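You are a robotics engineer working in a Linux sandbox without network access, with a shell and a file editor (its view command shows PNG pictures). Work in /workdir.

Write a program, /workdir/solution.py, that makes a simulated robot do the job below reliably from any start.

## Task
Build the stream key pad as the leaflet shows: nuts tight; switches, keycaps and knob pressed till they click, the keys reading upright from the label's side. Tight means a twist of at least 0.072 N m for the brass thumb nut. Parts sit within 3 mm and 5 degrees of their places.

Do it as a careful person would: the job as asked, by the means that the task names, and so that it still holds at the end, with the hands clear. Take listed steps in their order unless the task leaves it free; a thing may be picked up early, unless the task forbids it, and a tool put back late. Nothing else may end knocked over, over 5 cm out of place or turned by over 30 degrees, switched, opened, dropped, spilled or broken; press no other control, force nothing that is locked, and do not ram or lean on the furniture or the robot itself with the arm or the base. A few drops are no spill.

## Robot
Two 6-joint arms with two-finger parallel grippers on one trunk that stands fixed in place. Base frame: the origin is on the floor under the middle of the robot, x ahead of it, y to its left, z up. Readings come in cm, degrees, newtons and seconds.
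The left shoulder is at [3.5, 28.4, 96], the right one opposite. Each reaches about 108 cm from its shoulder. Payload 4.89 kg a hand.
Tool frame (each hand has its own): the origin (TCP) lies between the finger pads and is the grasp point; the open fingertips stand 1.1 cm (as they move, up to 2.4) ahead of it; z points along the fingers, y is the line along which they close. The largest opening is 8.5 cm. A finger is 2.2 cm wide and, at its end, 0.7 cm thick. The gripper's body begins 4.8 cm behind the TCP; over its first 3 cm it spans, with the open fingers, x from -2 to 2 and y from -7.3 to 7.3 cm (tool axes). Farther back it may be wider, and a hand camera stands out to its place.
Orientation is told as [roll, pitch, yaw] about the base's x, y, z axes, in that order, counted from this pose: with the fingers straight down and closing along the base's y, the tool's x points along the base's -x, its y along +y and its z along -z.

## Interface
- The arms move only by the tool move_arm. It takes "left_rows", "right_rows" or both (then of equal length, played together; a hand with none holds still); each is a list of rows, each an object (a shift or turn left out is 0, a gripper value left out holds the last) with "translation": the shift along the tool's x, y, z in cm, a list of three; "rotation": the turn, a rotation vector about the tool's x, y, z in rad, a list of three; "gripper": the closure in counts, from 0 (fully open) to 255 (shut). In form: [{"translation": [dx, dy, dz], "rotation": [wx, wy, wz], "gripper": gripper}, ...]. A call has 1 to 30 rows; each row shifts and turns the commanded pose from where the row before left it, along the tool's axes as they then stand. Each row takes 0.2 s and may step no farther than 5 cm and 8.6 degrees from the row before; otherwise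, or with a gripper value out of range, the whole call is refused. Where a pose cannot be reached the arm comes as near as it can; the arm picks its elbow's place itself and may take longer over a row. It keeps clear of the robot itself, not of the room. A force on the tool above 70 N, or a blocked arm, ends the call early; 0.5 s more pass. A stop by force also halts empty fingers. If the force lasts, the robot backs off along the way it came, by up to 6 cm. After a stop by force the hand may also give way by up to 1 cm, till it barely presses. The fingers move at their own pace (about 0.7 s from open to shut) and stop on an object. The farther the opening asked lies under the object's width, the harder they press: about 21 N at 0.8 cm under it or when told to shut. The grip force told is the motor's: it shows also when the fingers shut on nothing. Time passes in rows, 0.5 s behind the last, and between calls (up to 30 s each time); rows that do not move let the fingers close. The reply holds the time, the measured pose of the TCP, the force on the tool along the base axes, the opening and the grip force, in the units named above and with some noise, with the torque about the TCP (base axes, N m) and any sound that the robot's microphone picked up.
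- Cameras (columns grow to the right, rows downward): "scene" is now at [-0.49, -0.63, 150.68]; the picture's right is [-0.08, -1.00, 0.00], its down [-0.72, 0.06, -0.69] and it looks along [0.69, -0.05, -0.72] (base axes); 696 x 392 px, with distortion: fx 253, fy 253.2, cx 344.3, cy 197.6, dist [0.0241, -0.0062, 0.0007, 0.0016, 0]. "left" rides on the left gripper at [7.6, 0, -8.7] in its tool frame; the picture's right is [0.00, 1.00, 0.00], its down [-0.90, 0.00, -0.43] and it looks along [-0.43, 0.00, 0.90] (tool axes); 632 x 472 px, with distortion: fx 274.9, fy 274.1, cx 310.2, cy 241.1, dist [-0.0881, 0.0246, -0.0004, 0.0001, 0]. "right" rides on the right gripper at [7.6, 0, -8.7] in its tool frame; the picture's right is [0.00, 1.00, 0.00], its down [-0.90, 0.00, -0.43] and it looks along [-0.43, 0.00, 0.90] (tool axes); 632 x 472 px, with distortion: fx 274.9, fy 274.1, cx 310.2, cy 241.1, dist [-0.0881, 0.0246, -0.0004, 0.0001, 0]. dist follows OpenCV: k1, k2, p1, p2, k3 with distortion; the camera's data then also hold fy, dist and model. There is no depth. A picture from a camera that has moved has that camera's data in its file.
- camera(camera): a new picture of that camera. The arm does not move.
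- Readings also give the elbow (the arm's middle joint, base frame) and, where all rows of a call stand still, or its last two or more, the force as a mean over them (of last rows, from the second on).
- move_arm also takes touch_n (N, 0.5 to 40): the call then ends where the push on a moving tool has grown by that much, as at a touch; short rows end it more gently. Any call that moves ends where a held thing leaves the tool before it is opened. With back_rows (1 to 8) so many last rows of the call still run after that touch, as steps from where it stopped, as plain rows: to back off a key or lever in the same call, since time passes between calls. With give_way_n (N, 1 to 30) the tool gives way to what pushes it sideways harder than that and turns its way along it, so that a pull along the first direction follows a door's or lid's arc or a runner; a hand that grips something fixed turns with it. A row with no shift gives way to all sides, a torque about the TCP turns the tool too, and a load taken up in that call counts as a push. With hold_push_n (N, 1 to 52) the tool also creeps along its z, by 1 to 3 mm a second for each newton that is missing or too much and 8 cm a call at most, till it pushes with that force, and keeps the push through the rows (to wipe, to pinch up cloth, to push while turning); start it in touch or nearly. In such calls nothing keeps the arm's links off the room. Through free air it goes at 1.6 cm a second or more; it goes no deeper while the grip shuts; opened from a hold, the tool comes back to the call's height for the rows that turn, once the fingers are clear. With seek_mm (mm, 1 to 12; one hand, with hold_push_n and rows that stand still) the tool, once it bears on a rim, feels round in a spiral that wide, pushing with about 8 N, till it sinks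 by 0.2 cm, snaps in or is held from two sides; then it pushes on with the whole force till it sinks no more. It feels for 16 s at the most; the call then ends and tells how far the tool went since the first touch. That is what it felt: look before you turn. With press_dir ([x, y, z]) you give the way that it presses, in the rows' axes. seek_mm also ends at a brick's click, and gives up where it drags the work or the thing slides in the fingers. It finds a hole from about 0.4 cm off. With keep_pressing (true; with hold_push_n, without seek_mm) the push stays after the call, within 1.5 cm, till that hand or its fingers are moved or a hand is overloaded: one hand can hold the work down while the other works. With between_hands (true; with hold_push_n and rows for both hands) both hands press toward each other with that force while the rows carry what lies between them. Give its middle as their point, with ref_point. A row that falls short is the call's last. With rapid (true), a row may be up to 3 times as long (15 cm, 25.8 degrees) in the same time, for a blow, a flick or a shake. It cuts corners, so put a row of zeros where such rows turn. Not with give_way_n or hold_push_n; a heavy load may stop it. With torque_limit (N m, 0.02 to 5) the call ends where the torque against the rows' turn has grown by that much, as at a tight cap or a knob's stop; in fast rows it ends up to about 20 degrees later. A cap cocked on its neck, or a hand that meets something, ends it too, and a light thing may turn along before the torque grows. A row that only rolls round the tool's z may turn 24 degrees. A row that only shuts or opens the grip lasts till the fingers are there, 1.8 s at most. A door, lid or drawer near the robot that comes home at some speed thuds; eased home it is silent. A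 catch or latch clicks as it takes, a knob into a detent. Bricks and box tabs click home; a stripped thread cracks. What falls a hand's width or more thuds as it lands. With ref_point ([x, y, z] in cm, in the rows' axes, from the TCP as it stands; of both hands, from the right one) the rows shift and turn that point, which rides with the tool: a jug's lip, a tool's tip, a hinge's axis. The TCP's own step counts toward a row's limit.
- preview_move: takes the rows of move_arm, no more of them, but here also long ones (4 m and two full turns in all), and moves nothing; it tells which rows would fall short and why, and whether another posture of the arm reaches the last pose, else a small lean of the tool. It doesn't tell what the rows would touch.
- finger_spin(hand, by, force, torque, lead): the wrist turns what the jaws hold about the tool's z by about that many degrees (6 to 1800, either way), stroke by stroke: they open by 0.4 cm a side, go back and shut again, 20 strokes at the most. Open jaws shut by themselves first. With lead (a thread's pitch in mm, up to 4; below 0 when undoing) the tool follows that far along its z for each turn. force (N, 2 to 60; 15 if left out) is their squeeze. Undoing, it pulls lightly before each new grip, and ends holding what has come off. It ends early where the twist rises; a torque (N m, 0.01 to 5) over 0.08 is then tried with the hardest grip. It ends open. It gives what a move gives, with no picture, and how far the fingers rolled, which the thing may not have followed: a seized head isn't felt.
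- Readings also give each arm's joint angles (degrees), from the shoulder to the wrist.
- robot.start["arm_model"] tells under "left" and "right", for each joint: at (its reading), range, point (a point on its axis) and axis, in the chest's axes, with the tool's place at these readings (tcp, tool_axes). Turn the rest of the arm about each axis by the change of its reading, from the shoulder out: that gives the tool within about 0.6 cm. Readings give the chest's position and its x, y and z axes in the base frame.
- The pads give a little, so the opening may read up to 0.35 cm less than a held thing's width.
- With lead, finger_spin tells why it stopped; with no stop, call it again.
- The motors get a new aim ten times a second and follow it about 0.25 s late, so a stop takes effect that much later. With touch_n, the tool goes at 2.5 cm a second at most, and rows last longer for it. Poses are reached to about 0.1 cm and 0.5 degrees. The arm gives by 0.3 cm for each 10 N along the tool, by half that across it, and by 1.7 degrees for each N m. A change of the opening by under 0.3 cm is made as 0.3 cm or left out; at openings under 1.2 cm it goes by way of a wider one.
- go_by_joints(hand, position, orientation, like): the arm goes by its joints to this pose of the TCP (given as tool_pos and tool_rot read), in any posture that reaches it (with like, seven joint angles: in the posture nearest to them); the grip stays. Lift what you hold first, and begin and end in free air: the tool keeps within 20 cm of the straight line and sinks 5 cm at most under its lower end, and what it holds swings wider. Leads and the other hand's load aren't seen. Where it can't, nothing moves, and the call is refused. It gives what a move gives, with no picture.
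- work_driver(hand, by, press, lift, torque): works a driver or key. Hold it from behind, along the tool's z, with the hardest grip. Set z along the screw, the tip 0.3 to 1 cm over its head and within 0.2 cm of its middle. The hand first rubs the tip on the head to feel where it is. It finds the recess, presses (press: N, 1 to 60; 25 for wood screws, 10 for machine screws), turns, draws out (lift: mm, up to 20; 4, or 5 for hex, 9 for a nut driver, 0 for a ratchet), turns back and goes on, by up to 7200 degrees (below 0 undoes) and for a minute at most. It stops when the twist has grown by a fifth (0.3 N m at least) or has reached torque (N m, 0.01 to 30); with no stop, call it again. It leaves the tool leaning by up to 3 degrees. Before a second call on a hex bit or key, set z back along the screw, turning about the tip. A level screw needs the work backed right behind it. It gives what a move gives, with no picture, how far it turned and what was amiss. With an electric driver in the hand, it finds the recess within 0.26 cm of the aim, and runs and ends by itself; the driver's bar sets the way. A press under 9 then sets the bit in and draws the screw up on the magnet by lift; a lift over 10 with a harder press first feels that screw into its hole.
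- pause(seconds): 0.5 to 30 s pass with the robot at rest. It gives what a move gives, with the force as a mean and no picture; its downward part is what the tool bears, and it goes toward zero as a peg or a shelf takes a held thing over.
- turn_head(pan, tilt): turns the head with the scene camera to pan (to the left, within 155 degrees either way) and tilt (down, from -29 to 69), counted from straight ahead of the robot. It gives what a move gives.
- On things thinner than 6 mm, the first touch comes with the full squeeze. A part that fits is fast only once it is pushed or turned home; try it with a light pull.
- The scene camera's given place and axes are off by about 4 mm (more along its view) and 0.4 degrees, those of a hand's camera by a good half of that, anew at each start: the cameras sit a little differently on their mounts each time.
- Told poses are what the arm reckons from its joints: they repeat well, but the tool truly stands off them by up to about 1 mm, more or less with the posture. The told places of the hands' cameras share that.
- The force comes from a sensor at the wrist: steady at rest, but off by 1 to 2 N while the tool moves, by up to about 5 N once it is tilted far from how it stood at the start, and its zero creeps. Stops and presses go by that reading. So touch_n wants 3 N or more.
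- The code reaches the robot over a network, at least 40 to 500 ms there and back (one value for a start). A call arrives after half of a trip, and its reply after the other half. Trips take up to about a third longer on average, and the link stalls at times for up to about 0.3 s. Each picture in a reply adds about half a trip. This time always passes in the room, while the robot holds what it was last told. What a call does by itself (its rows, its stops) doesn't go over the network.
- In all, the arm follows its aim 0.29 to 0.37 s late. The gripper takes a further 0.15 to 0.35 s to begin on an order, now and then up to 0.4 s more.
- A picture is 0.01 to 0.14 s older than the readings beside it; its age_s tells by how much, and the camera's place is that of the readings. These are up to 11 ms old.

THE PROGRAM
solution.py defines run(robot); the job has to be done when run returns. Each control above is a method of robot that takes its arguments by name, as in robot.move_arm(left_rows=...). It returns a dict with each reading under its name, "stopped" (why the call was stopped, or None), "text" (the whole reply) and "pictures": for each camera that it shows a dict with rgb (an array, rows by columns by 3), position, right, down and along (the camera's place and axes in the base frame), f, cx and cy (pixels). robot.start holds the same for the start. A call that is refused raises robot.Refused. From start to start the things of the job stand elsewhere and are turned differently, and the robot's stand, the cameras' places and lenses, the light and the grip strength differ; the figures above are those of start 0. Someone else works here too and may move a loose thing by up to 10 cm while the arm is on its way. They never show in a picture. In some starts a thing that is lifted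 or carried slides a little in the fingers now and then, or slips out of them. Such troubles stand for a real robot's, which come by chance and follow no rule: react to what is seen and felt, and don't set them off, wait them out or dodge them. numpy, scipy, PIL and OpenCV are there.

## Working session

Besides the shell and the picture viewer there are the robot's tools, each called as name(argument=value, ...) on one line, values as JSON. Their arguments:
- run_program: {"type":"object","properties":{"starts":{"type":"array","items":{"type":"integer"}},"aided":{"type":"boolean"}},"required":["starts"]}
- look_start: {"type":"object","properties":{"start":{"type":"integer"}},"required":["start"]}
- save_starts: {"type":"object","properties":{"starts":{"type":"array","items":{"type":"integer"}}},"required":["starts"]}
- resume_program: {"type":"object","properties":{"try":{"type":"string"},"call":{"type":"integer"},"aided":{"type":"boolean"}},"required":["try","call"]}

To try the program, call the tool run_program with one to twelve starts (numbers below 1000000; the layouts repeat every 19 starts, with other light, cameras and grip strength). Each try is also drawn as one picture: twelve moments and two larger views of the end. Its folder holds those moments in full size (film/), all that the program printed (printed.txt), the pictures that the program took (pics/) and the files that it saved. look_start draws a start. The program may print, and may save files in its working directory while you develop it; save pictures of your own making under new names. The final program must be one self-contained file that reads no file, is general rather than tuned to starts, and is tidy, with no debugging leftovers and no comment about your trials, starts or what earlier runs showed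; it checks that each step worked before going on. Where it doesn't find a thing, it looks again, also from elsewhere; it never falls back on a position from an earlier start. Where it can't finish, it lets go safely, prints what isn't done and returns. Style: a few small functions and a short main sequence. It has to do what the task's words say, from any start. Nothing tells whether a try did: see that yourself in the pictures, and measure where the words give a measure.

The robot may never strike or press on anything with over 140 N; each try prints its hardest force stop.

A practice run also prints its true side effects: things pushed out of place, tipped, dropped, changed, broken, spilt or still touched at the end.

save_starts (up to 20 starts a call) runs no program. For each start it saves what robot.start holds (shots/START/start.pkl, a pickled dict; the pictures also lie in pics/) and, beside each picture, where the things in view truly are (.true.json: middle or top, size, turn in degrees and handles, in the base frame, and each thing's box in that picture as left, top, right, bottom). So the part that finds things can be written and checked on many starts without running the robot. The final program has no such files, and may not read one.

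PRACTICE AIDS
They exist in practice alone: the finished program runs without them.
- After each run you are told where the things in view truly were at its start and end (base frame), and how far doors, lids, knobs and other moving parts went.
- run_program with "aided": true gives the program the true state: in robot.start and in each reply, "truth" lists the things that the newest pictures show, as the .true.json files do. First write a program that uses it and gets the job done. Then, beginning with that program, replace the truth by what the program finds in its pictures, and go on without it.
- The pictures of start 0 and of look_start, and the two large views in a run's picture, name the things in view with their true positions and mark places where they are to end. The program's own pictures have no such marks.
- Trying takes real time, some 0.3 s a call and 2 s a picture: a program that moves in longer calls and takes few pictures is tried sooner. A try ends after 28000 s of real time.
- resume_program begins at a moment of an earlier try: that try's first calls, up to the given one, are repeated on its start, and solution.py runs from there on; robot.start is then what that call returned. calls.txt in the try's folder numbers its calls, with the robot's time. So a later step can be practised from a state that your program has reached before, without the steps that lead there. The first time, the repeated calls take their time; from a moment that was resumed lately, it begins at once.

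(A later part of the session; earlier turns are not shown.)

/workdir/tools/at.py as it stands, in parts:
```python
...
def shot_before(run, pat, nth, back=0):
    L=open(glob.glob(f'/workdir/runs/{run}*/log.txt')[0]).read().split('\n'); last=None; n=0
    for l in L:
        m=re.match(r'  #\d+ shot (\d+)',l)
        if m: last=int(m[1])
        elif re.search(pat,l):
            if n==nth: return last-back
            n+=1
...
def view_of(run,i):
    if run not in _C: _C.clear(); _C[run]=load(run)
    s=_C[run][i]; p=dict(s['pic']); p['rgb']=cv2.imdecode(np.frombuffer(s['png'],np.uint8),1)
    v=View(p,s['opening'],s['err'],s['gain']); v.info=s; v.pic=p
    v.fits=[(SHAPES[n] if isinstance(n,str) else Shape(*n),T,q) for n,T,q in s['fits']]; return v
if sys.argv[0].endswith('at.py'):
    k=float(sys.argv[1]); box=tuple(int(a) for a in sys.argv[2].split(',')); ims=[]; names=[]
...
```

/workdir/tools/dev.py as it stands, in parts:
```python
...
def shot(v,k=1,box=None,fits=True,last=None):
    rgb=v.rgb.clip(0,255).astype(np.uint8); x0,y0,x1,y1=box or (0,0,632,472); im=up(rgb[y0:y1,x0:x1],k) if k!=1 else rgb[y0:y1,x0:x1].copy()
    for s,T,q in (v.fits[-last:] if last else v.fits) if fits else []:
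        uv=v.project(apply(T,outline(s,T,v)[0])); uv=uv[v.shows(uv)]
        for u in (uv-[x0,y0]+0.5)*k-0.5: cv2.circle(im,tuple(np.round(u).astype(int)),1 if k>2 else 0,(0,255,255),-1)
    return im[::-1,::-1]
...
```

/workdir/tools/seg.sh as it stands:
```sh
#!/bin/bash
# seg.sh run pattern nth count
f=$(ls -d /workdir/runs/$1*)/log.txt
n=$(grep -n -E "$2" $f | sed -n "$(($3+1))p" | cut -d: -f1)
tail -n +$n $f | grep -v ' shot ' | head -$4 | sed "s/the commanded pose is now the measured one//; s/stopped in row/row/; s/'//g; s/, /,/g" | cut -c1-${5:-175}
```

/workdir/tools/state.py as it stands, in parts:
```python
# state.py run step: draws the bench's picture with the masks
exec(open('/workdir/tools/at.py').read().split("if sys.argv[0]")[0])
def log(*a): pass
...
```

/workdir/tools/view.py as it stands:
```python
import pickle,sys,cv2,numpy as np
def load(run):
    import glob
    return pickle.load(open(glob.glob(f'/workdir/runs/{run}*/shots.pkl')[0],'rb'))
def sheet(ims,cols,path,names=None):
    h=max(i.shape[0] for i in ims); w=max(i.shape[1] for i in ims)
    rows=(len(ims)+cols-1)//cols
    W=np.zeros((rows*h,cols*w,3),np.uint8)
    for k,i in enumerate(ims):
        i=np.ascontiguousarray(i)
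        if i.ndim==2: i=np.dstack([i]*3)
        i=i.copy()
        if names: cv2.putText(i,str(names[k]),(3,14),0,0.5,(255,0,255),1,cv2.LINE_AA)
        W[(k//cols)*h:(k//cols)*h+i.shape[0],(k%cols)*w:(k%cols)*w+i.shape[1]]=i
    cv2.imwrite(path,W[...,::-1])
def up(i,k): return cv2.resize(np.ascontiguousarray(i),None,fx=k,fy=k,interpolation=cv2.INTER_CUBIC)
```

```bash
cd /workdir && tools/seg.sh 018_start100 'grasp circuit' 3 9 220; tools/seg.sh 018_start105 'grasp circuit' 3 9 220;  tools/seg.sh 018_start105 'grasp circuit' 1 9 220; for s in 99 101 103 104 107; do echo "=== $s"; grep -E 'DROP|long|grasp|slide|TROUBLE|STEP' runs/018_start$s/log.txt | cut -c1-150 | head -44; done
```

```text
grasp circuit board left [66.36,9.59,72.67] y-15.2 t0.0 cost 8.90 open 5.56 turn 0 [-3.0,0.0,2.01,0.0,-0.0,-0.0]
  #398 652.1 l  [63.46,10.48,80.46] [-0.2,-0.2,-15.4] F[-0.3,-0.3,0.5] Tz0.01 w5.56 0.1 
  #399 653.5 l  [63.49,10.45,76.73] [0.2,0.2,-15.1] F[-0.5,0.4,0.8] Tz0.02 w5.56 0.1 
  #400 655.8 l {touch_n: 4} [63.51,10.47,74.69] [0.1,0.1,-15.1] F[-0.2,0.2,2.1] Tz0.0 w5.56 0.0 
  #401 657.4 l  [63.5,10.43,75.12] [0.0,0.0,-15.1] F[-2.2,-0.2,9.6] Tz-0.02 w3.93 1.6 
  #402 658.5 l  [63.5,10.43,75.12] [0.0,0.0,-15.1] F[-1.9,-0.1,9.3] Tz-0.01 w3.93 1.1 
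TROUBLE the fingers missed the circuit board
  #403 660.7 l  [63.5,10.43,75.14] [0.1,0.1,-15.1] F[-0.2,-0.1,0.2] Tz-0.01 w5.29 0.2 
  #404 662.2 l  [63.53,10.45,77.15] [0.1,0.1,-15.1] F[-0.6,-0.3,0.1] Tz-0.02 w5.29 0.0 
grasp circuit board right [83.03,-7.94,72.76] y-138.7 t0.0 cost 13.79 open 6.16 turn None [-5.0,0.0,2.01,0.0,-0.0,180.01]
  #400 583.7 r  [86.8,-4.77,80.12] [0.2,0.1,41.1] F[-0.7,0.3,-0.8] Tz0.01 w6.21 0.1 
  #401 585.0 r  [86.78,-4.77,76.66] [0.2,0.1,41.2] F[-1.2,0.5,-0.5] Tz0.0 w6.21 0.1 
  #402 587.0 r {touch_n: 4} [86.79,-4.8,74.67] [-0.1,-0.4,41.2] F[-0.9,0.2,-0.2] Tz0.02 w6.21 0.0 
  #403 588.5 r  [86.8,-4.78,75.09] [-0.1,-0.4,41.2] F[-1.4,0.4,7.2] Tz0.0 w3.93 0.4 
  #404 589.5 r  [86.8,-4.77,75.09] [-0.1,-0.4,41.2] F[-1.3,0.5,6.9] Tz-0.02 w3.93 0.4 
TROUBLE the fingers missed the circuit board
  #405 591.2 r  [86.78,-4.78,75.11] [-0.1,-0.3,41.2] F[-0.7,0.3,-1.0] Tz-0.03 w5.32 0.1 
  #406 592.5 r  [86.8,-4.77,77.18] [-0.1,-0.3,41.2] F[-0.7,0.6,-0.6] Tz-0.03 w5.32 0.0 
grasp circuit board right [82.39,-7.39,72.79] y-135.7 t0.1 cost 13.80 open 6.16 turn None [-5.0,0.0,2.01,0.0,0.0,180.01]
  #310 459.5 r  [86.02,-3.98,80.21] [-0.1,0.1,44.2] F[-0.8,0.2,-0.5] Tz0.02 w6.24 0.2 
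  #311 460.8 r  [85.99,-4.02,76.65] [-0.1,0.1,44.2] F[-0.3,-0.2,-0.3] Tz0.03 w6.24 0.0 
  #312 462.8 r {touch_n: 4} [85.96,-4.02,74.62] [-0.1,0.1,44.2] F[0.0,0.4,0.0] Tz-0.01 w6.24 0.2 
  #313 464.1 r  [85.97,-3.88,75.22] [-0.5,-0.1,44.3] F[-4.3,1.9,9.7] Tz0.01 w3.81 7.1 
  #314 465.0 r  [85.99,-3.89,75.22] [-0.5,-0.1,44.2] F[-4.1,1.8,9.4] Tz-0.01 w3.81 7.5 
TROUBLE the fingers missed the circuit board
  #315 467.2 r  [85.93,-3.88,75.29] [-0.9,-0.1,44.1] F[-0.5,0.6,-0.6] Tz0.0 w5.08 0.1 
  #316 468.5 r  [85.99,-4.04,77.21] [-0.2,0.0,44.1] F[-0.3,0.4,-0.5] Tz-0.02 w5.08 0.1 
=== 99
STEP 0 foam call 2 clock 0
grasp base right [79.47, -14.48, 72.76] y-0.4 t0.0 cost 0.06 open 6.95 turn 0 [0.0, -0.0, 2.46, 0.0, -0.0, -0.0]
  long foam [89.47, 9.46, 73.32] y89.3 t0.0 0.89
grasp foam left [89.47, 9.46, 73.32] y89.3 t0.0 cost 0.77 open 6.16 turn 180 [0.0, -0.0, 2.11, 0.0, -0.0, 180.01]
DROP foam [-1.93, 4.64, -0.08, 0.21, 0.34, 12.45]
TROUBLE practice drop of the foam
  long foam [73.3, -0.91, 74.08] y31.1 t8.3 0.83
grasp foam right [73.3, -0.91, 74.08] y31.1 t8.3 cost 1.56 open 6.16 turn 0 [1.5, 0.0, 2.11, -0.0, -0.0, 0.0]
TROUBLE the fingers missed the foam
  long foam [73.27, -1.02, 74.06] y31.2 t8.5 0.82
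grasp foam right [73.27, -1.02, 74.06] y31.2 t8.5 cost 3.06 open 6.16 turn 0 [3.0, 0.0, 2.11, 0.0, -0.0, -0.0]
STEP 1 circuit board call 200 clock 315.20
  long circuit board [81.4, 18.17, 72.84] y75.5 t7.0 0.83
grasp circuit board left [81.4, 18.17, 72.84] y75.5 t7.0 cost 3.76 open 6.16 turn 0 [3.0, 0.0, 1.86, -0.0, -0.0, 0.0]
DROP circuit board [0.07, 0.57, -0.04, 0.13, 0.35, -0.01]
TROUBLE practice drop of the circuit board
  long circuit board [72.87, -3.56, 74.35] y45.9 t11.7 0.51
grasp circuit board right [72.87, -3.56, 74.35] y45.9 t11.7 cost 0.09 open 6.16 turn 0 [0.0, -0.0, 1.86, -0.0, -0.0, -0.0]
TROUBLE the fingers missed the circuit board
  long circuit board [72.64, -3.25, 74.15] y45.8 t16.5 0.55
grasp circuit board right [72.64, -3.25, 74.15] y45.8 t16.5 cost 0.09 open 6.16 turn 0 [0.0, 0.0, 1.86, -0.0, -0.0, 0.0]
TROUBLE the fingers missed the circuit board
  long circuit board [72.46, -3.12, 73.75] y-135.4 t23.6 0.73
slide circuit board [72.46, -3.12, 73.75] y-135.4 t23.6 [3.56, 3.51, 0.0] [65.27, -10.21, 75.53] y-135.4 t180.0
  long circuit board [75.97, 0.35, 72.93] y-133.3 t29.6 0.24
TROUBLE the circuit board is not where it was seen
  long circuit board [74.57, -2.28, 74.32] y38.4 t12.7 0.55
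grasp circuit board right [74.57, -2.28, 74.32] y38.4 t12.7 cost 0.97 open 5.56 turn 0 [-0.0, -0.0, 1.86, 0.0, -0.0, -0.0]
TROUBLE the fingers missed the circuit board
  long circuit board [74.29, -2.12, 74.12] y36.4 t26.2 0.85
slide circuit board [74.29, -2.12, 74.12] y36.4 t26.2 [4.03, 2.97, 0.0] [66.17, -8.11, 75.61] y-143.6 t180.0
  long circuit board [78.21, 0.61, 74.03] y35.6 t23.8 0.84
grasp circuit board left [78.21, 0.61, 73.07] y35.6 t3.7 cost 11.20 open 6.16 turn None [6.0, 0.0, 1.86, -0.0, -0.0, 0.0]
  long circuit board [81.66, 18.3, 72.86] y77.0 t6.7 0.86
grasp circuit board left [81.66, 18.3, 72.86] y77.0 t6.7 cost 2.30 open 6.16 turn 0 [1.5, 0.0, 1.86, 0.0, -0.0, 0.0]
STEP 2 plate call 485 clock 738.70
  long plate [73.36, 9.48, 73.35] y-93.1 t0.0 0.89
grasp plate left [73.36, 9.48, 73.35] y-93.1 t0.0 cost 0.77 open 6.20 turn 0 [0.0, -0.0, 2.1, -0.0, -0.0, -0.0]
DROP plate [-5.72, 9.55, 0.07, 0.31, 0.0, 80.08]
TROUBLE practice drop of the plate
  long plate [72.55, 4.13, 73.64] y-36.6 t7.1 0.87
grasp plate left [72.55, 4.13, 73.64] y-36.6 t7.1 cost 0.37 open 6.20 turn 0 [0.0, 0.0, 2.1, 0.0, -0.0, -0.0]
=== 101
STEP 0 foam call 2 clock 0
  long foam [83.68, 20.39, 73.41] y90.8 t0.0 0.90
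grasp foam left [83.68, 20.39, 73.41] y90.8 t0.0 cost 0.68 open 6.16 turn 180 [0.0, 0.0, 2.11, 0.0, -0.0, 180.01]
DROP foam [-0.03, 1.28, 0.1, -0.1, -0.3, 0.21]
TROUBLE practice drop of the foam
  long foam [71.9, 4.85, 73.81] y-146.8 t28.1 0.96
slide foam [71.9, 4.85, 73.81] y-146.8 t28.1 [5.86, 3.83, 0.0] [62.77, 0.35, 75.2] y-146.8 t180.0
  long foam [77.37, 9.15, 73.6] y-149.3 t23.8 0.91
grasp foam left [77.37, 9.15, 72.64] y-149.3 t0.3 cost 9.03 open 5.56 turn None [-3.0, -0.0, 2.11, 0.0, 0.0, 180.01]
TROUBLE something is in the way of the foam
  long foam [77.38, 9.14, 73.6] y-149.3 t23.4 0.94
grasp foam left [77.38, 9.14, 72.64] y-149.3 t0.1 cost 10.63 open 5.16 turn None [-4.0, 0.0, 2.11, 0.0, 0.0, 180.01]
TROUBLE the fingers missed the foam
  long foam [77.49, 8.9, 73.65] y-146.9 t25.1 0.94
slide foam [77.49, 8.9, 73.65] y-146.9 t25.1 [-2.51, -1.64, -0.0] [86.3, 13.87, 75.71] y-146.9 t180.0
  long foam [74.55, 8.13, 73.64] y-149.1 t24.6 0.81
grasp foam left [74.55, 8.13, 72.64] y-149.1 t0.2 cost 13.08 open 5.56 turn None [-6.0, 0.0, 2.11, 0.0, 0.0, 180.01]
TROUBLE something is in the way of the foam
  long foam [74.59, 8.07, 73.48] y31.2 t21.5 0.85
grasp foam left [74.59, 8.07, 72.6] y31.2 t0.2 cost 13.85 open 5.16 turn None [7.0, -0.0, 2.11, 0.0, -0.0, -0.0]
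TROUBLE something is in the way of the foam
  long foam [74.62, 8.07, 73.47] y31.5 t20.7 0.87
slide foam [74.62, 8.07, 73.47] y31.5 t20.7 [2.56, 1.57, 0.0] [66.01, 2.78, 75.29] y-148.5 t180.0
  long foam [77.47, 9.22, 73.59] y29.9 t23.6 0.91
grasp foam left [77.47, 9.22, 72.64] y29.9 t0.1 cost 9.03 open 5.56 turn None [3.0, 0.0, 2.11, -0.0, -0.0, 0.0]
TROUBLE something is in the way of the foam
  long foam [77.48, 9.24, 73.6] y30.0 t23.3 0.93
grasp foam left [77.48, 9.24, 72.65] y30.0 t0.2 cost 10.03 open 5.56 turn None [4.0, 0.0, 2.11, -0.0, -0.0, 0.0]
TROUBLE something is in the way of the foam
  long foam [77.48, 9.2, 73.59] y30.1 t23.5 0.93
slide foam [77.48, 9.2, 73.59] y30.1 t23.5 [4.33, 2.51, 0.0] [68.74, 4.14, 75.4] y-149.9 t180.0
  long foam [82.13, 11.27, 73.56] y-159.7 t23.0 0.93
grasp foam left [82.13, 11.27, 72.62] y-159.7 t0.3 cost 5.08 open 6.16 turn None [0.0, -0.0, 2.11, 0.0, 0.0, 180.01]
TROUBLE the foam has slipped out of the fingers
=== 103
STEP 0 foam call 2 clock 0
  long foam [86.13, 23.31, 73.45] y-90.8 t0.0 0.88
grasp foam left [86.13, 23.31, 73.45] y-90.8 t0.0 cost 0.65 open 6.16 turn 180 [-0.0, 0.0, 2.11, 0.0, -0.0, 0.0]
DROP foam [0.02, -3.53, 0.06, -0.3, -0.0, 0.45]
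TROUBLE practice drop of the foam
  long foam [75.32, 1.29, 72.63] y26.2 t0.0 0.94
grasp foam left [75.32, 1.29, 72.63] y26.2 t0.0 cost 0.28 open 6.16 turn 180 [0.0, 0.0, 2.11, 0.0, -0.0, -0.0]
TROUBLE something is in the way of the foam
  long foam [75.32, 1.29, 72.61] y26.2 t0.0 0.93
grasp foam left [75.32, 1.29, 72.61] y26.2 t0.0 cost 1.35 open 6.16 turn 0 [0.0, -0.0, 2.11, 0.0, 0.0, 180.01]
TROUBLE something is in the way of the foam
  long foam [75.33, 1.28, 72.59] y26.2 t0.0 0.92
grasp foam left [75.33, 1.28, 72.59] y26.2 t0.0 cost 1.77 open 6.16 turn 180 [1.5, 0.0, 2.11, 0.0, -0.0, -0.0]
TROUBLE something is in the way of the foam
  long foam [75.32, 1.29, 72.66] y-153.8 t0.0 0.94
grasp foam left [75.32, 1.29, 72.66] y-153.8 t0.0 cost 1.79 open 6.16 turn 0 [1.5, 0.0, 2.11, 0.0, 0.0, 180.01]
STEP 1 circuit board call 260 clock 371.90
  long circuit board [78.12, 23.43, 73.48] y-90.8 t0.0 0.86
grasp circuit board left [78.12, 23.43, 73.48] y-90.8 t0.0 cost 0.73 open 6.16 turn 0 [0.0, 0.0, 1.86, 0.0, -0.0, 180.01]
DROP circuit board [0.03, 3.66, 0.02, -0.0, 0.1, 0.29]
TROUBLE practice drop of the circuit board
  long circuit board [70.57, 11.32, 74.47] y-153.8 t0.0 0.48
slide circuit board [70.57, 11.32, 74.47] y-153.8 t0.0 [-4.49, -2.21, -0.0] [79.64, 15.78, 76.25] y-153.8 t180.0
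  long circuit board [66.04, 9.69, 74.7] y27.8 t14.1 0.38
TROUBLE the circuit board is not where it was seen
  long circuit board [65.54, 10.31, 72.65] y-153.8 t0.0 0.81
grasp circuit board left [65.54, 10.31, 72.65] y-153.8 t0.0 cost 13.69 open 6.16 turn None [6.61, 0.0, 1.75, 31.26, -0.0, 177.28]
  long circuit board [78.0, 23.53, 73.5] y-89.9 t0.0 0.73
grasp circuit board left [78.0, 23.53, 73.5] y-89.9 t0.0 cost 0.74 open 6.16 turn 0 [0.0, -0.0, 1.86, 0.0, 0.0, 180.01]
STEP 2 plate call 397 clock 572.80
  long plate [70.37, 23.64, 73.49] y89.1 t0.0 0.18
TROUBLE the plate is not where it was seen
  long plate [75.33, 28.23, 73.49] y-62.9 t0.0 0.85
grasp plate left [75.33, 28.23, 73.49] y-62.9 t0.0 cost 1.08 open 6.20 turn 0 [0.0, 0.0, 2.1, 0.0, -0.0, 180.01]
DROP plate [-2.2, -0.55, -0.04, 0.4, 0.2, -18.01]
TROUBLE practice drop of the plate
  long plate [77.71, 4.72, 73.4] y-151.2 t18.0 0.91
grasp plate left [77.71, 4.72, 72.66] y-151.2 t0.1 cost 12.13 open 6.20 turn None [-7.0, 0.0, 2.1, 0.0, -0.0, 180.01]
TROUBLE the plate has slipped out of the fingers
  long plate [77.95, 4.64, 72.69] y-154.1 t0.0 0.90
grasp plate left [77.95, 4.64, 72.69] y-154.1 t0.0 cost 11.12 open 6.20 turn None [-6.0, 0.0, 2.1, 0.0, -0.0, 180.01]
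  long plate [75.3, 28.3, 73.51] y-62.8 t0.0 0.88
grasp plate left [75.3, 28.3, 73.51] y-62.8 t0.0 cost 1.58 open 6.20 turn 0 [0.0, -0.0, 2.1, -0.0, -0.0, -0.0]
=== 104
STEP 0 foam call 2 clock 0
  long foam [82.63, 20.9, 73.45] y90.5 t0.0 0.86
grasp foam left [82.63, 20.9, 73.45] y90.5 t0.0 cost 0.80 open 6.16 turn 0 [0.0, -0.0, 2.11, 0.0, 0.0, 180.01]
DROP foam [-0.01, 0.43, 0.18, -0.1, 0.1, 0.07]
TROUBLE practice drop of the foam
  long foam [75.78, -2.2, 74.11] y87.9 t0.0 0.48
grasp foam right [75.78, -2.2, 74.11] y87.9 t0.0 cost 0.65 open 6.16 turn 0 [0.0, -0.0, 2.11, 0.0, -0.0, 0.0]
TROUBLE the fingers missed the foam
TROUBLE the foam is not in view
TROUBLE the foam is not in view
TROUBLE the foam is not in view
TROUBLE the foam is not in view
TROUBLE the foam is not in view
TROUBLE the foam is not in view
=== 107
STEP 0 foam call 2 clock 0
  long foam [88.4, 13.67, 73.44] y-87.8 t0.0 0.89
grasp foam left [88.4, 13.67, 73.44] y-87.8 t0.0 cost 0.91 open 6.16 turn 180 [0.0, -0.0, 2.11, -0.0, -0.0, -0.0]
DROP foam [-0.01, 0.06, -0.04, -0.0, -0.1, -0.1]
TROUBLE practice drop of the foam
STEP 1 circuit board call 105 clock 198.80
  long circuit board [80.42, 13.37, 73.47] y-87.8 t0.0 0.86
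grasp circuit board left [80.42, 13.37, 73.47] y-87.8 t0.0 cost 1.05 open 6.16 turn 0 [0.0, 0.0, 1.86, -0.0, -0.0, 0.0]
DROP circuit board [0.01, 1.94, -0.01, -0.2, -0.1, -0.01]
TROUBLE practice drop of the circuit board
  long circuit board [76.68, -4.59, 74.0] y71.8 t30.9 0.92
slide circuit board [76.68, -4.59, 74.0] y71.8 t30.9 [-2.19, -6.65, -0.0] [78.69, 5.38, 75.2] y-108.2 t180.0
  long circuit board [74.59, -11.26, 74.62] y-110.5 t33.5 0.20
TROUBLE the circuit board is not where it was seen
  long circuit board [73.23, -10.8, 73.66] y71.9 t21.9 0.88
grasp circuit board right [73.23, -10.8, 72.77] y71.9 t0.3 cost 13.50 open 5.16 turn None [-3.0, 0.0, 2.01, 0.0, -0.0, 0.0]
TROUBLE something is in the way of the circuit board
  long circuit board [73.22, -10.78, 73.66] y71.9 t21.8 0.87
grasp circuit board right [73.22, -10.78, 72.77] y71.9 t0.1 cost 12.76 open 6.16 turn None [-3.0, 0.0, 2.01, 0.0, -0.0, 180.01]
TROUBLE something is in the way of the circuit board
  long circuit board [73.23, -10.79, 73.63] y71.9 t21.7 0.85
slide circuit board [73.23, -10.79, 73.63] y71.9 t21.7 [-0.93, -2.85, -0.0] [76.37, -1.19, 75.45] y-108.1 t180.0
  long circuit board [71.77, -13.49, 73.49] y71.9 t17.4 0.91
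grasp circuit board right [71.77, -13.49, 72.77] y71.9 t0.2 cost 8.99 open 6.16 turn None [-0.0, 0.0, 2.01, -0.0, -0.0, -0.0]
TROUBLE something is in the way of the circuit board
  long circuit board [71.76, -13.5, 73.46] y72.0 t17.2 0.88
grasp circuit board right [71.76, -13.5, 72.75] y72.0 t0.3 cost 12.01 open 6.16 turn None [-3.0, -0.0, 2.01, -0.0, -0.0, -0.0]
TROUBLE the fingers missed the circuit board
  long circuit board [71.47, -13.38, 73.34] y70.8 t9.2 0.89
slide circuit board [71.47, -13.38, 73.34] y70.8 t9.2 [-0.99, -2.83, -0.0] [74.79, -3.84, 75.2] y-109.2 t180.0
  long circuit board [69.98, -16.06, 72.72] y68.2 t0.0 0.90
grasp circuit board right [69.98, -16.06, 72.72] y68.2 t0.0 cost 4.19 open 6.16 turn 0 [-0.0, 0.0, 2.01, -0.0, -0.0, -0.0]
TROUBLE the fingers missed the circuit board
  long circuit board [69.94, -16.01, 72.74] y68.8 t0.0 0.88
grasp circuit board right [69.94, -16.01, 72.74] y68.8 t0.0 cost 5.68 open 6.16 turn 0 [1.5, 0.0, 2.01, 0.0, -0.0, -0.0]
TROUBLE something is in the way of the circuit board
```

```bash
cd /workdir && NOFIT=1 python3 tools/at.py 1 60,0,572,400 3 '018_start95:long circuit:1:0' '018_start95:long circuit:1:1' '018_start95:long circuit:1:2' '018_start107:long circuit:3:1' '018_start101:long foam:2:1' '018_start100:long circuit:2:1'; ls runs/018_start97 runs/018_start97/film; sed -n 1,60p tools/dev.py
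```

```text
runs/018_start97:
calls.txt
film
film.png
log.txt
pics
printed.txt
shots.pkl
solution.py
states.pkl

runs/018_start97/film:
00_0s.png
01_31s.png
02_74s.png
03_107s.png
04_143s.png
05_182s.png
06_254s.png
07_314s.png
08_394s.png
09_489s.png
10_671s.png
11_768s.png
import sys,glob,json,time; sys.path.insert(0,'/workdir/tools')
from view import *
for _f in sorted(glob.glob('/workdir/src/*.py')): exec(compile(open(_f).read(),_f,'exec'))
np.set_printoptions(precision=3,suppress=True,linewidth=170)
def draw(view, items, k=5, h=None, mask=False):
    uv=np.concatenate([view.project(apply(T,outline(s,T,view)[0])) for s,T in items])
    ok=view.shows(uv); H,W=view.rgb.shape[:2]
    if h=='all': lo=np.array([0,0]); hi=np.array([W,H])
    elif h: c=uv.mean(0).astype(int); lo=np.clip(c-h,0,[W-10,H-10]); hi=np.maximum(c+h,lo+10)
    else: lo=np.clip(uv.min(0).astype(int)-10,0,[W-10,H-10]); hi=np.maximum(uv.max(0).astype(int)+10,lo+10)
    rgb=view.rgb.clip(0,255).astype(np.uint8).copy()
    if mask: rgb[(view.hidden-cv2.erode(view.hidden,np.ones((3,3))))>0]=(255,0,255)
    im=up(rgb[lo[1]:hi[1],lo[0]:hi[0]],k)
    for u in (uv[ok]-lo+0.5)*k-0.5: cv2.circle(im,tuple(np.round(u).astype(int)),1 if k>2 else 0,(0,255,255),-1)
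    return im[::-1,::-1]
def show(T): return f'{T[:3,3]} yaw {yaw_of(T):.2f} tilt {tilt_of(T):.2f}'
def views(run):
    out=[]
    for s in load(run):
        p=dict(s['pic']); p['rgb']=cv2.imdecode(np.frombuffer(s['png'],np.uint8),1)
        v=View(p,s['opening'],s['err'],s.get('gain',1)); v.info=s; v.pic=p
        v.fits=[(SHAPES[n] if isinstance(n,str) else Shape(*n),T,q) for n,T,q in s['fits']]; out.append(v)
    return out
def shot(v,k=1,box=None,fits=True,last=None):
    rgb=v.rgb.clip(0,255).astype(np.uint8); x0,y0,x1,y1=box or (0,0,632,472); im=up(rgb[y0:y1,x0:x1],k) if k!=1 else rgb[y0:y1,x0:x1].copy()
    for s,T,q in (v.fits[-last:] if last else v.fits) if fits else []:
        uv=v.project(apply(T,outline(s,T,v)[0])); uv=uv[v.shows(uv)]
        for u in (uv-[x0,y0]+0.5)*k-0.5: cv2.circle(im,tuple(np.round(u).astype(int)),1 if k>2 else 0,(0,255,255),-1)
    return im[::-1,::-1]
import pickle,os
GAIN=pickle.load(open('/workdir/scratch/gain.pkl','rb')) if os.path.exists('/workdir/scratch/gain.pkl') else {}
def tagged(run, want=None):
    out={}
    for s in load(run):
        if 'tag' not in s or (want and not want(s['tag'])): continue
        p=dict(s['pic']); p['rgb']=cv2.imdecode(np.frombuffer(s['png'],np.uint8),1)
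        v=View(p,s['opening'],s['err'],GAIN.get((run,s['side']),1)); v.info=s; v.pic=p; v.fits=[]; out.setdefault(s['tag'],[]).append(v)
    return {k:(v if k in('cal','over') else v[-3:]) for k,v in out.items()}
RUNS=[d.split('/')[-1] for d in sorted(glob.glob('/workdir/runs/010_*'))]
def things(vs):
    out={}
    for v in vs:
        for t in v.pic['truth'] or []:
            if 'size' in t: out[(t['name'],tuple(t['centre']))]=t
    return list(out.values())

KIND={'nut':'nut','knob':'knob','keycap':'keycap','pad switch':'switch','foam':'foam','circuit':'circuit board','switch plate':'plate','base':'base'}
def kind(n): return [v for k,v in KIND.items() if k in n][0] if any(k in n for k in KIND) else None
def truth_for(tag,vs):
    name=tag if 'nut' not in tag else 'brass thumb nut'
    aim=np.mean([v.tool[:3,3]+v.tool[:3,2]*(73.3-v.tool[2,3])/v.tool[2,2] for v in vs],0)
    return min([t for t in things(vs) if t['name']==name],key=lambda t:norm(np.array(t['centre'])-aim)),aim
def tpose(t): return pose((*t['centre'][:2],t['foot_top_z'][0]),t['yaw'])
```

View /workdir/scratch/a.png

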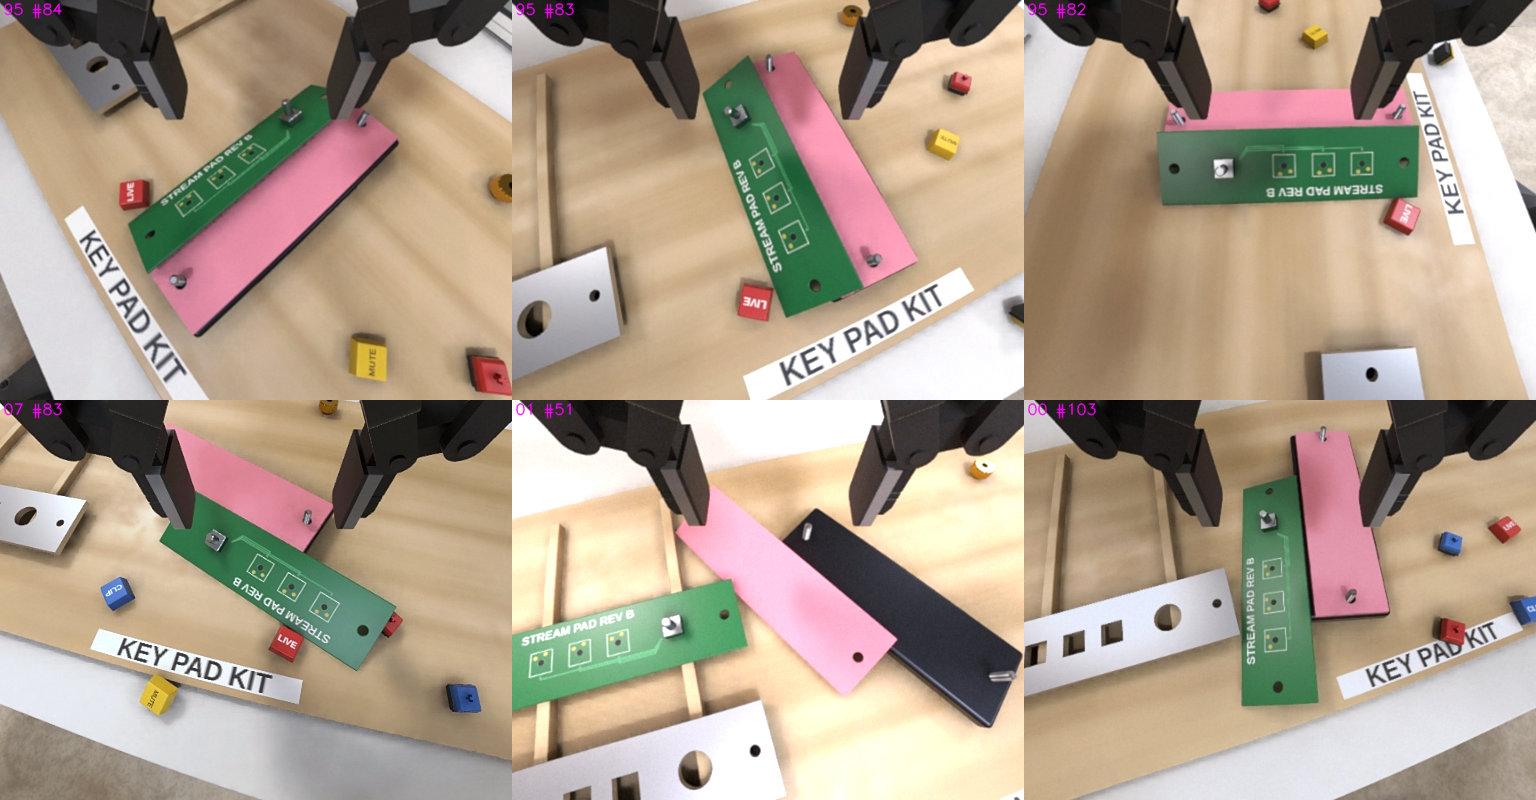

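```bash
cd /workdir && cat > scratch/t60.py <<'E'
exec(open('/workdir/tools/at.py').read().replace("sys.argv[0].endswith('at.py')","False"))
ims=[];names=[]
for run,pat,nth,backs in (('018_start97','long plate',1,(12,11,9,8)),('018_start104','long foam',1,(0,1,2)),('018_start104','not in view',0,(8,3))):
    for b in backs:
        i=shot_before(run,pat,nth,b); v=view_of(run,i); ims.append(shot(v,1,(60,0,572,400),fits=False)); names.append(f'{run[-3:]} #{i}')
sheet(ims,3,'/workdir/scratch/a.png',names)
E
python3 scratch/t60.py
```

```text
(no output)
```

View /workdir/scratch/a.png

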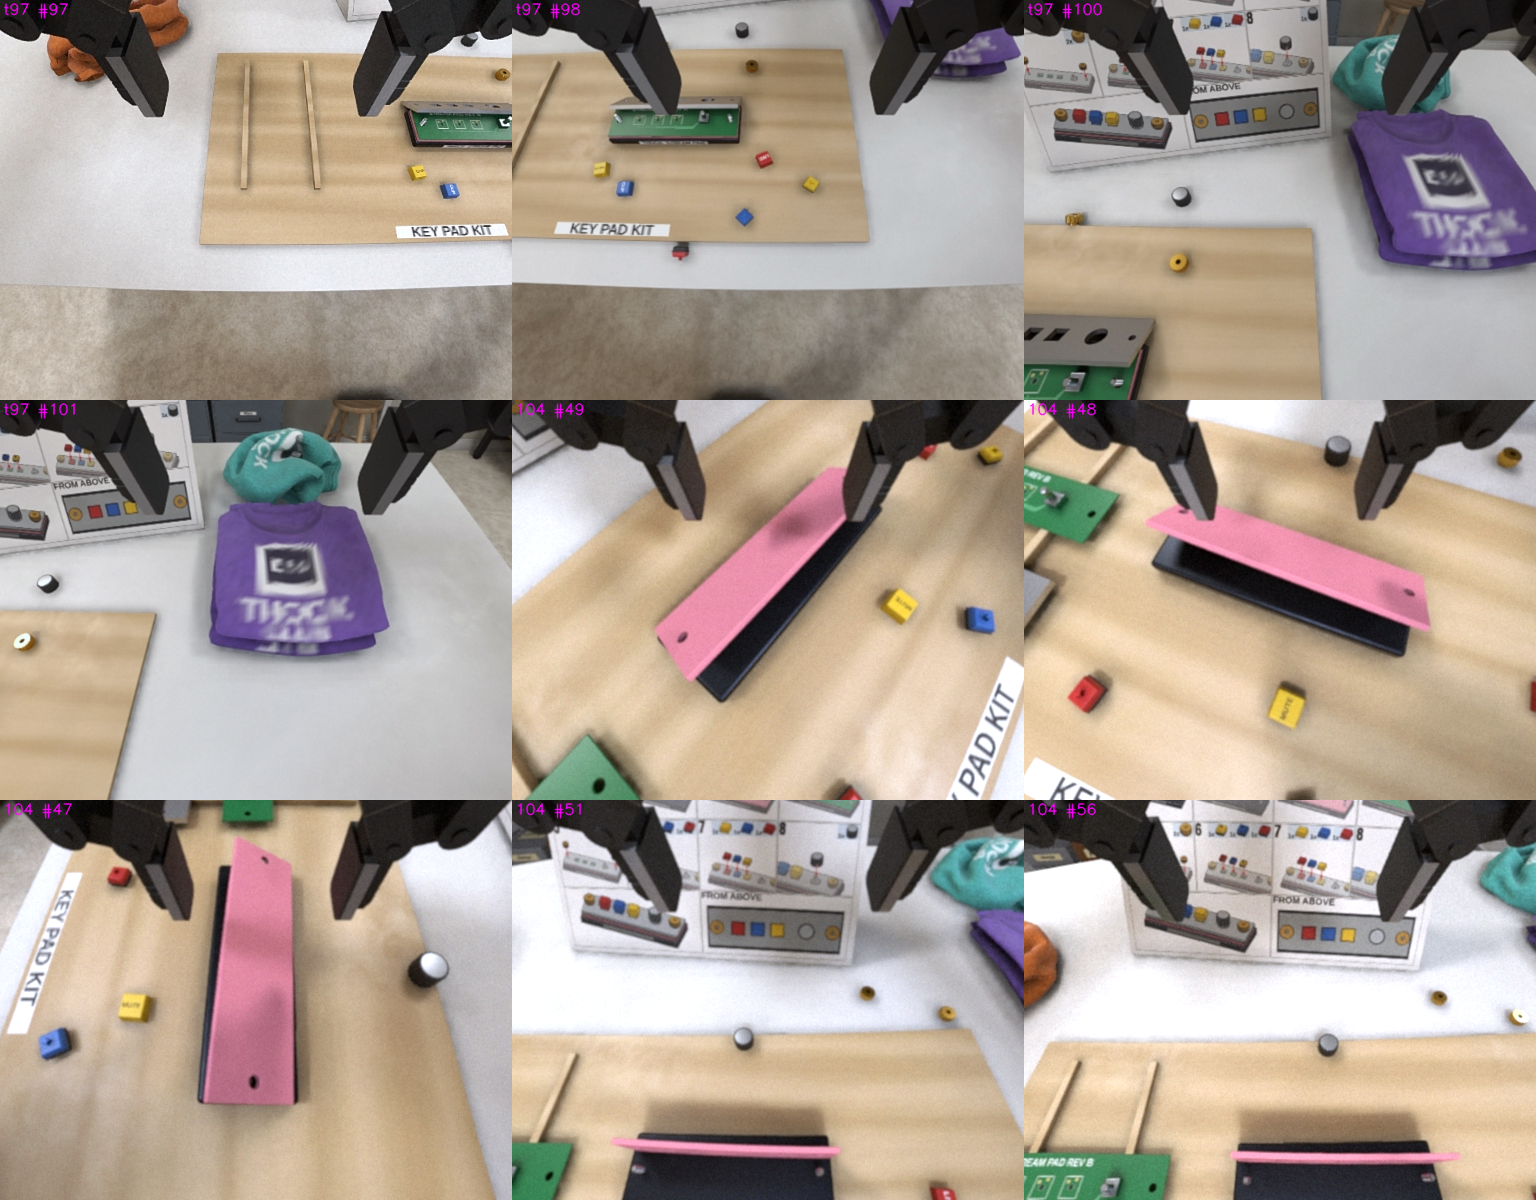

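```bash
cd /workdir && tools/seg.sh 018_start103 'grasp foam' 1 5 200; grep -E '^(pad|track)' runs/018_start103/log.txt | head -5; tools/seg.sh 018_start107 'grasp circuit' 6 5 200; NOFIT=1 python3 tools/at.py 1 60,0,572,400 3 '018_start103:long foam:1:1' '018_start103:long circuit:1:1' '018_start103:long circuit:2:1' '018_start99:long circuit:1:1' '018_start99:long circuit:4:1' '018_start107:long circuit:8:1'
```

```text
grasp foam left [75.32,1.29,72.63] y26.2 t0.0 cost 0.28 open 6.16 turn 180 [0.0,0.0,2.11,0.0,-0.0,-0.0]
  #114 169.5 l  [75.26,1.38,80.38] [0.0,-0.1,26.1] F[0.2,0.0,0.3] Tz0.0 w6.17 0.0 
  #115 170.8 l  [75.27,1.39,76.8] [0.0,-0.1,26.0] F[0.3,0.1,0.0] Tz0.02 w6.17 0.0 
  #116 172.7 l {touch_n: 4} [75.38,1.27,75.32] [0.1,-0.1,26.0] F[0.4,0.2,0.6] Tz-0.01 w6.2 0.5 row 7 (left hand): touch
TROUBLE something is in the way of the foam
pad [72.32, 7.62, 72.59] y-155.0 t0.0 0.85
track [-0.06, -0.14, -0.11, -0.0, 0.0, 0.72] 0.89 z 72.59
track [-0.02, 0.01, -0.05, -0.0, 0.0, -0.11] 0.86 z 72.65
track [0.04, 0.04, -0.06, -0.0, -0.0, -0.03] 0.71 z 72.64
track [-0.01, -0.08, -0.03, 0.0, 0.0, 0.01] 0.83 z 72.67
grasp circuit board right [69.94,-16.01,72.74] y68.8 t0.0 cost 5.68 open 6.16 turn 0 [1.5,0.0,2.01,0.0,-0.0,-0.0]
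  #445 829.5 r  [70.39,-14.53,80.3] [0.2,0.0,68.5] F[-0.5,-0.3,0.0] Tz-0.02 w6.2 0.1 
  #446 831.1 r  [70.37,-14.56,76.71] [-0.2,-0.1,68.7] F[-0.6,-0.2,0.1] Tz-0.04 w6.2 0.1 
  #447 833.2 r {touch_n: 4} [70.39,-14.59,75.48] [-0.1,-0.1,68.7] F[-0.9,0.1,1.4] Tz-0.03 w6.2 0.3 row 6 (right hand): touch
TROUBLE something is in the way of the circuit board
```

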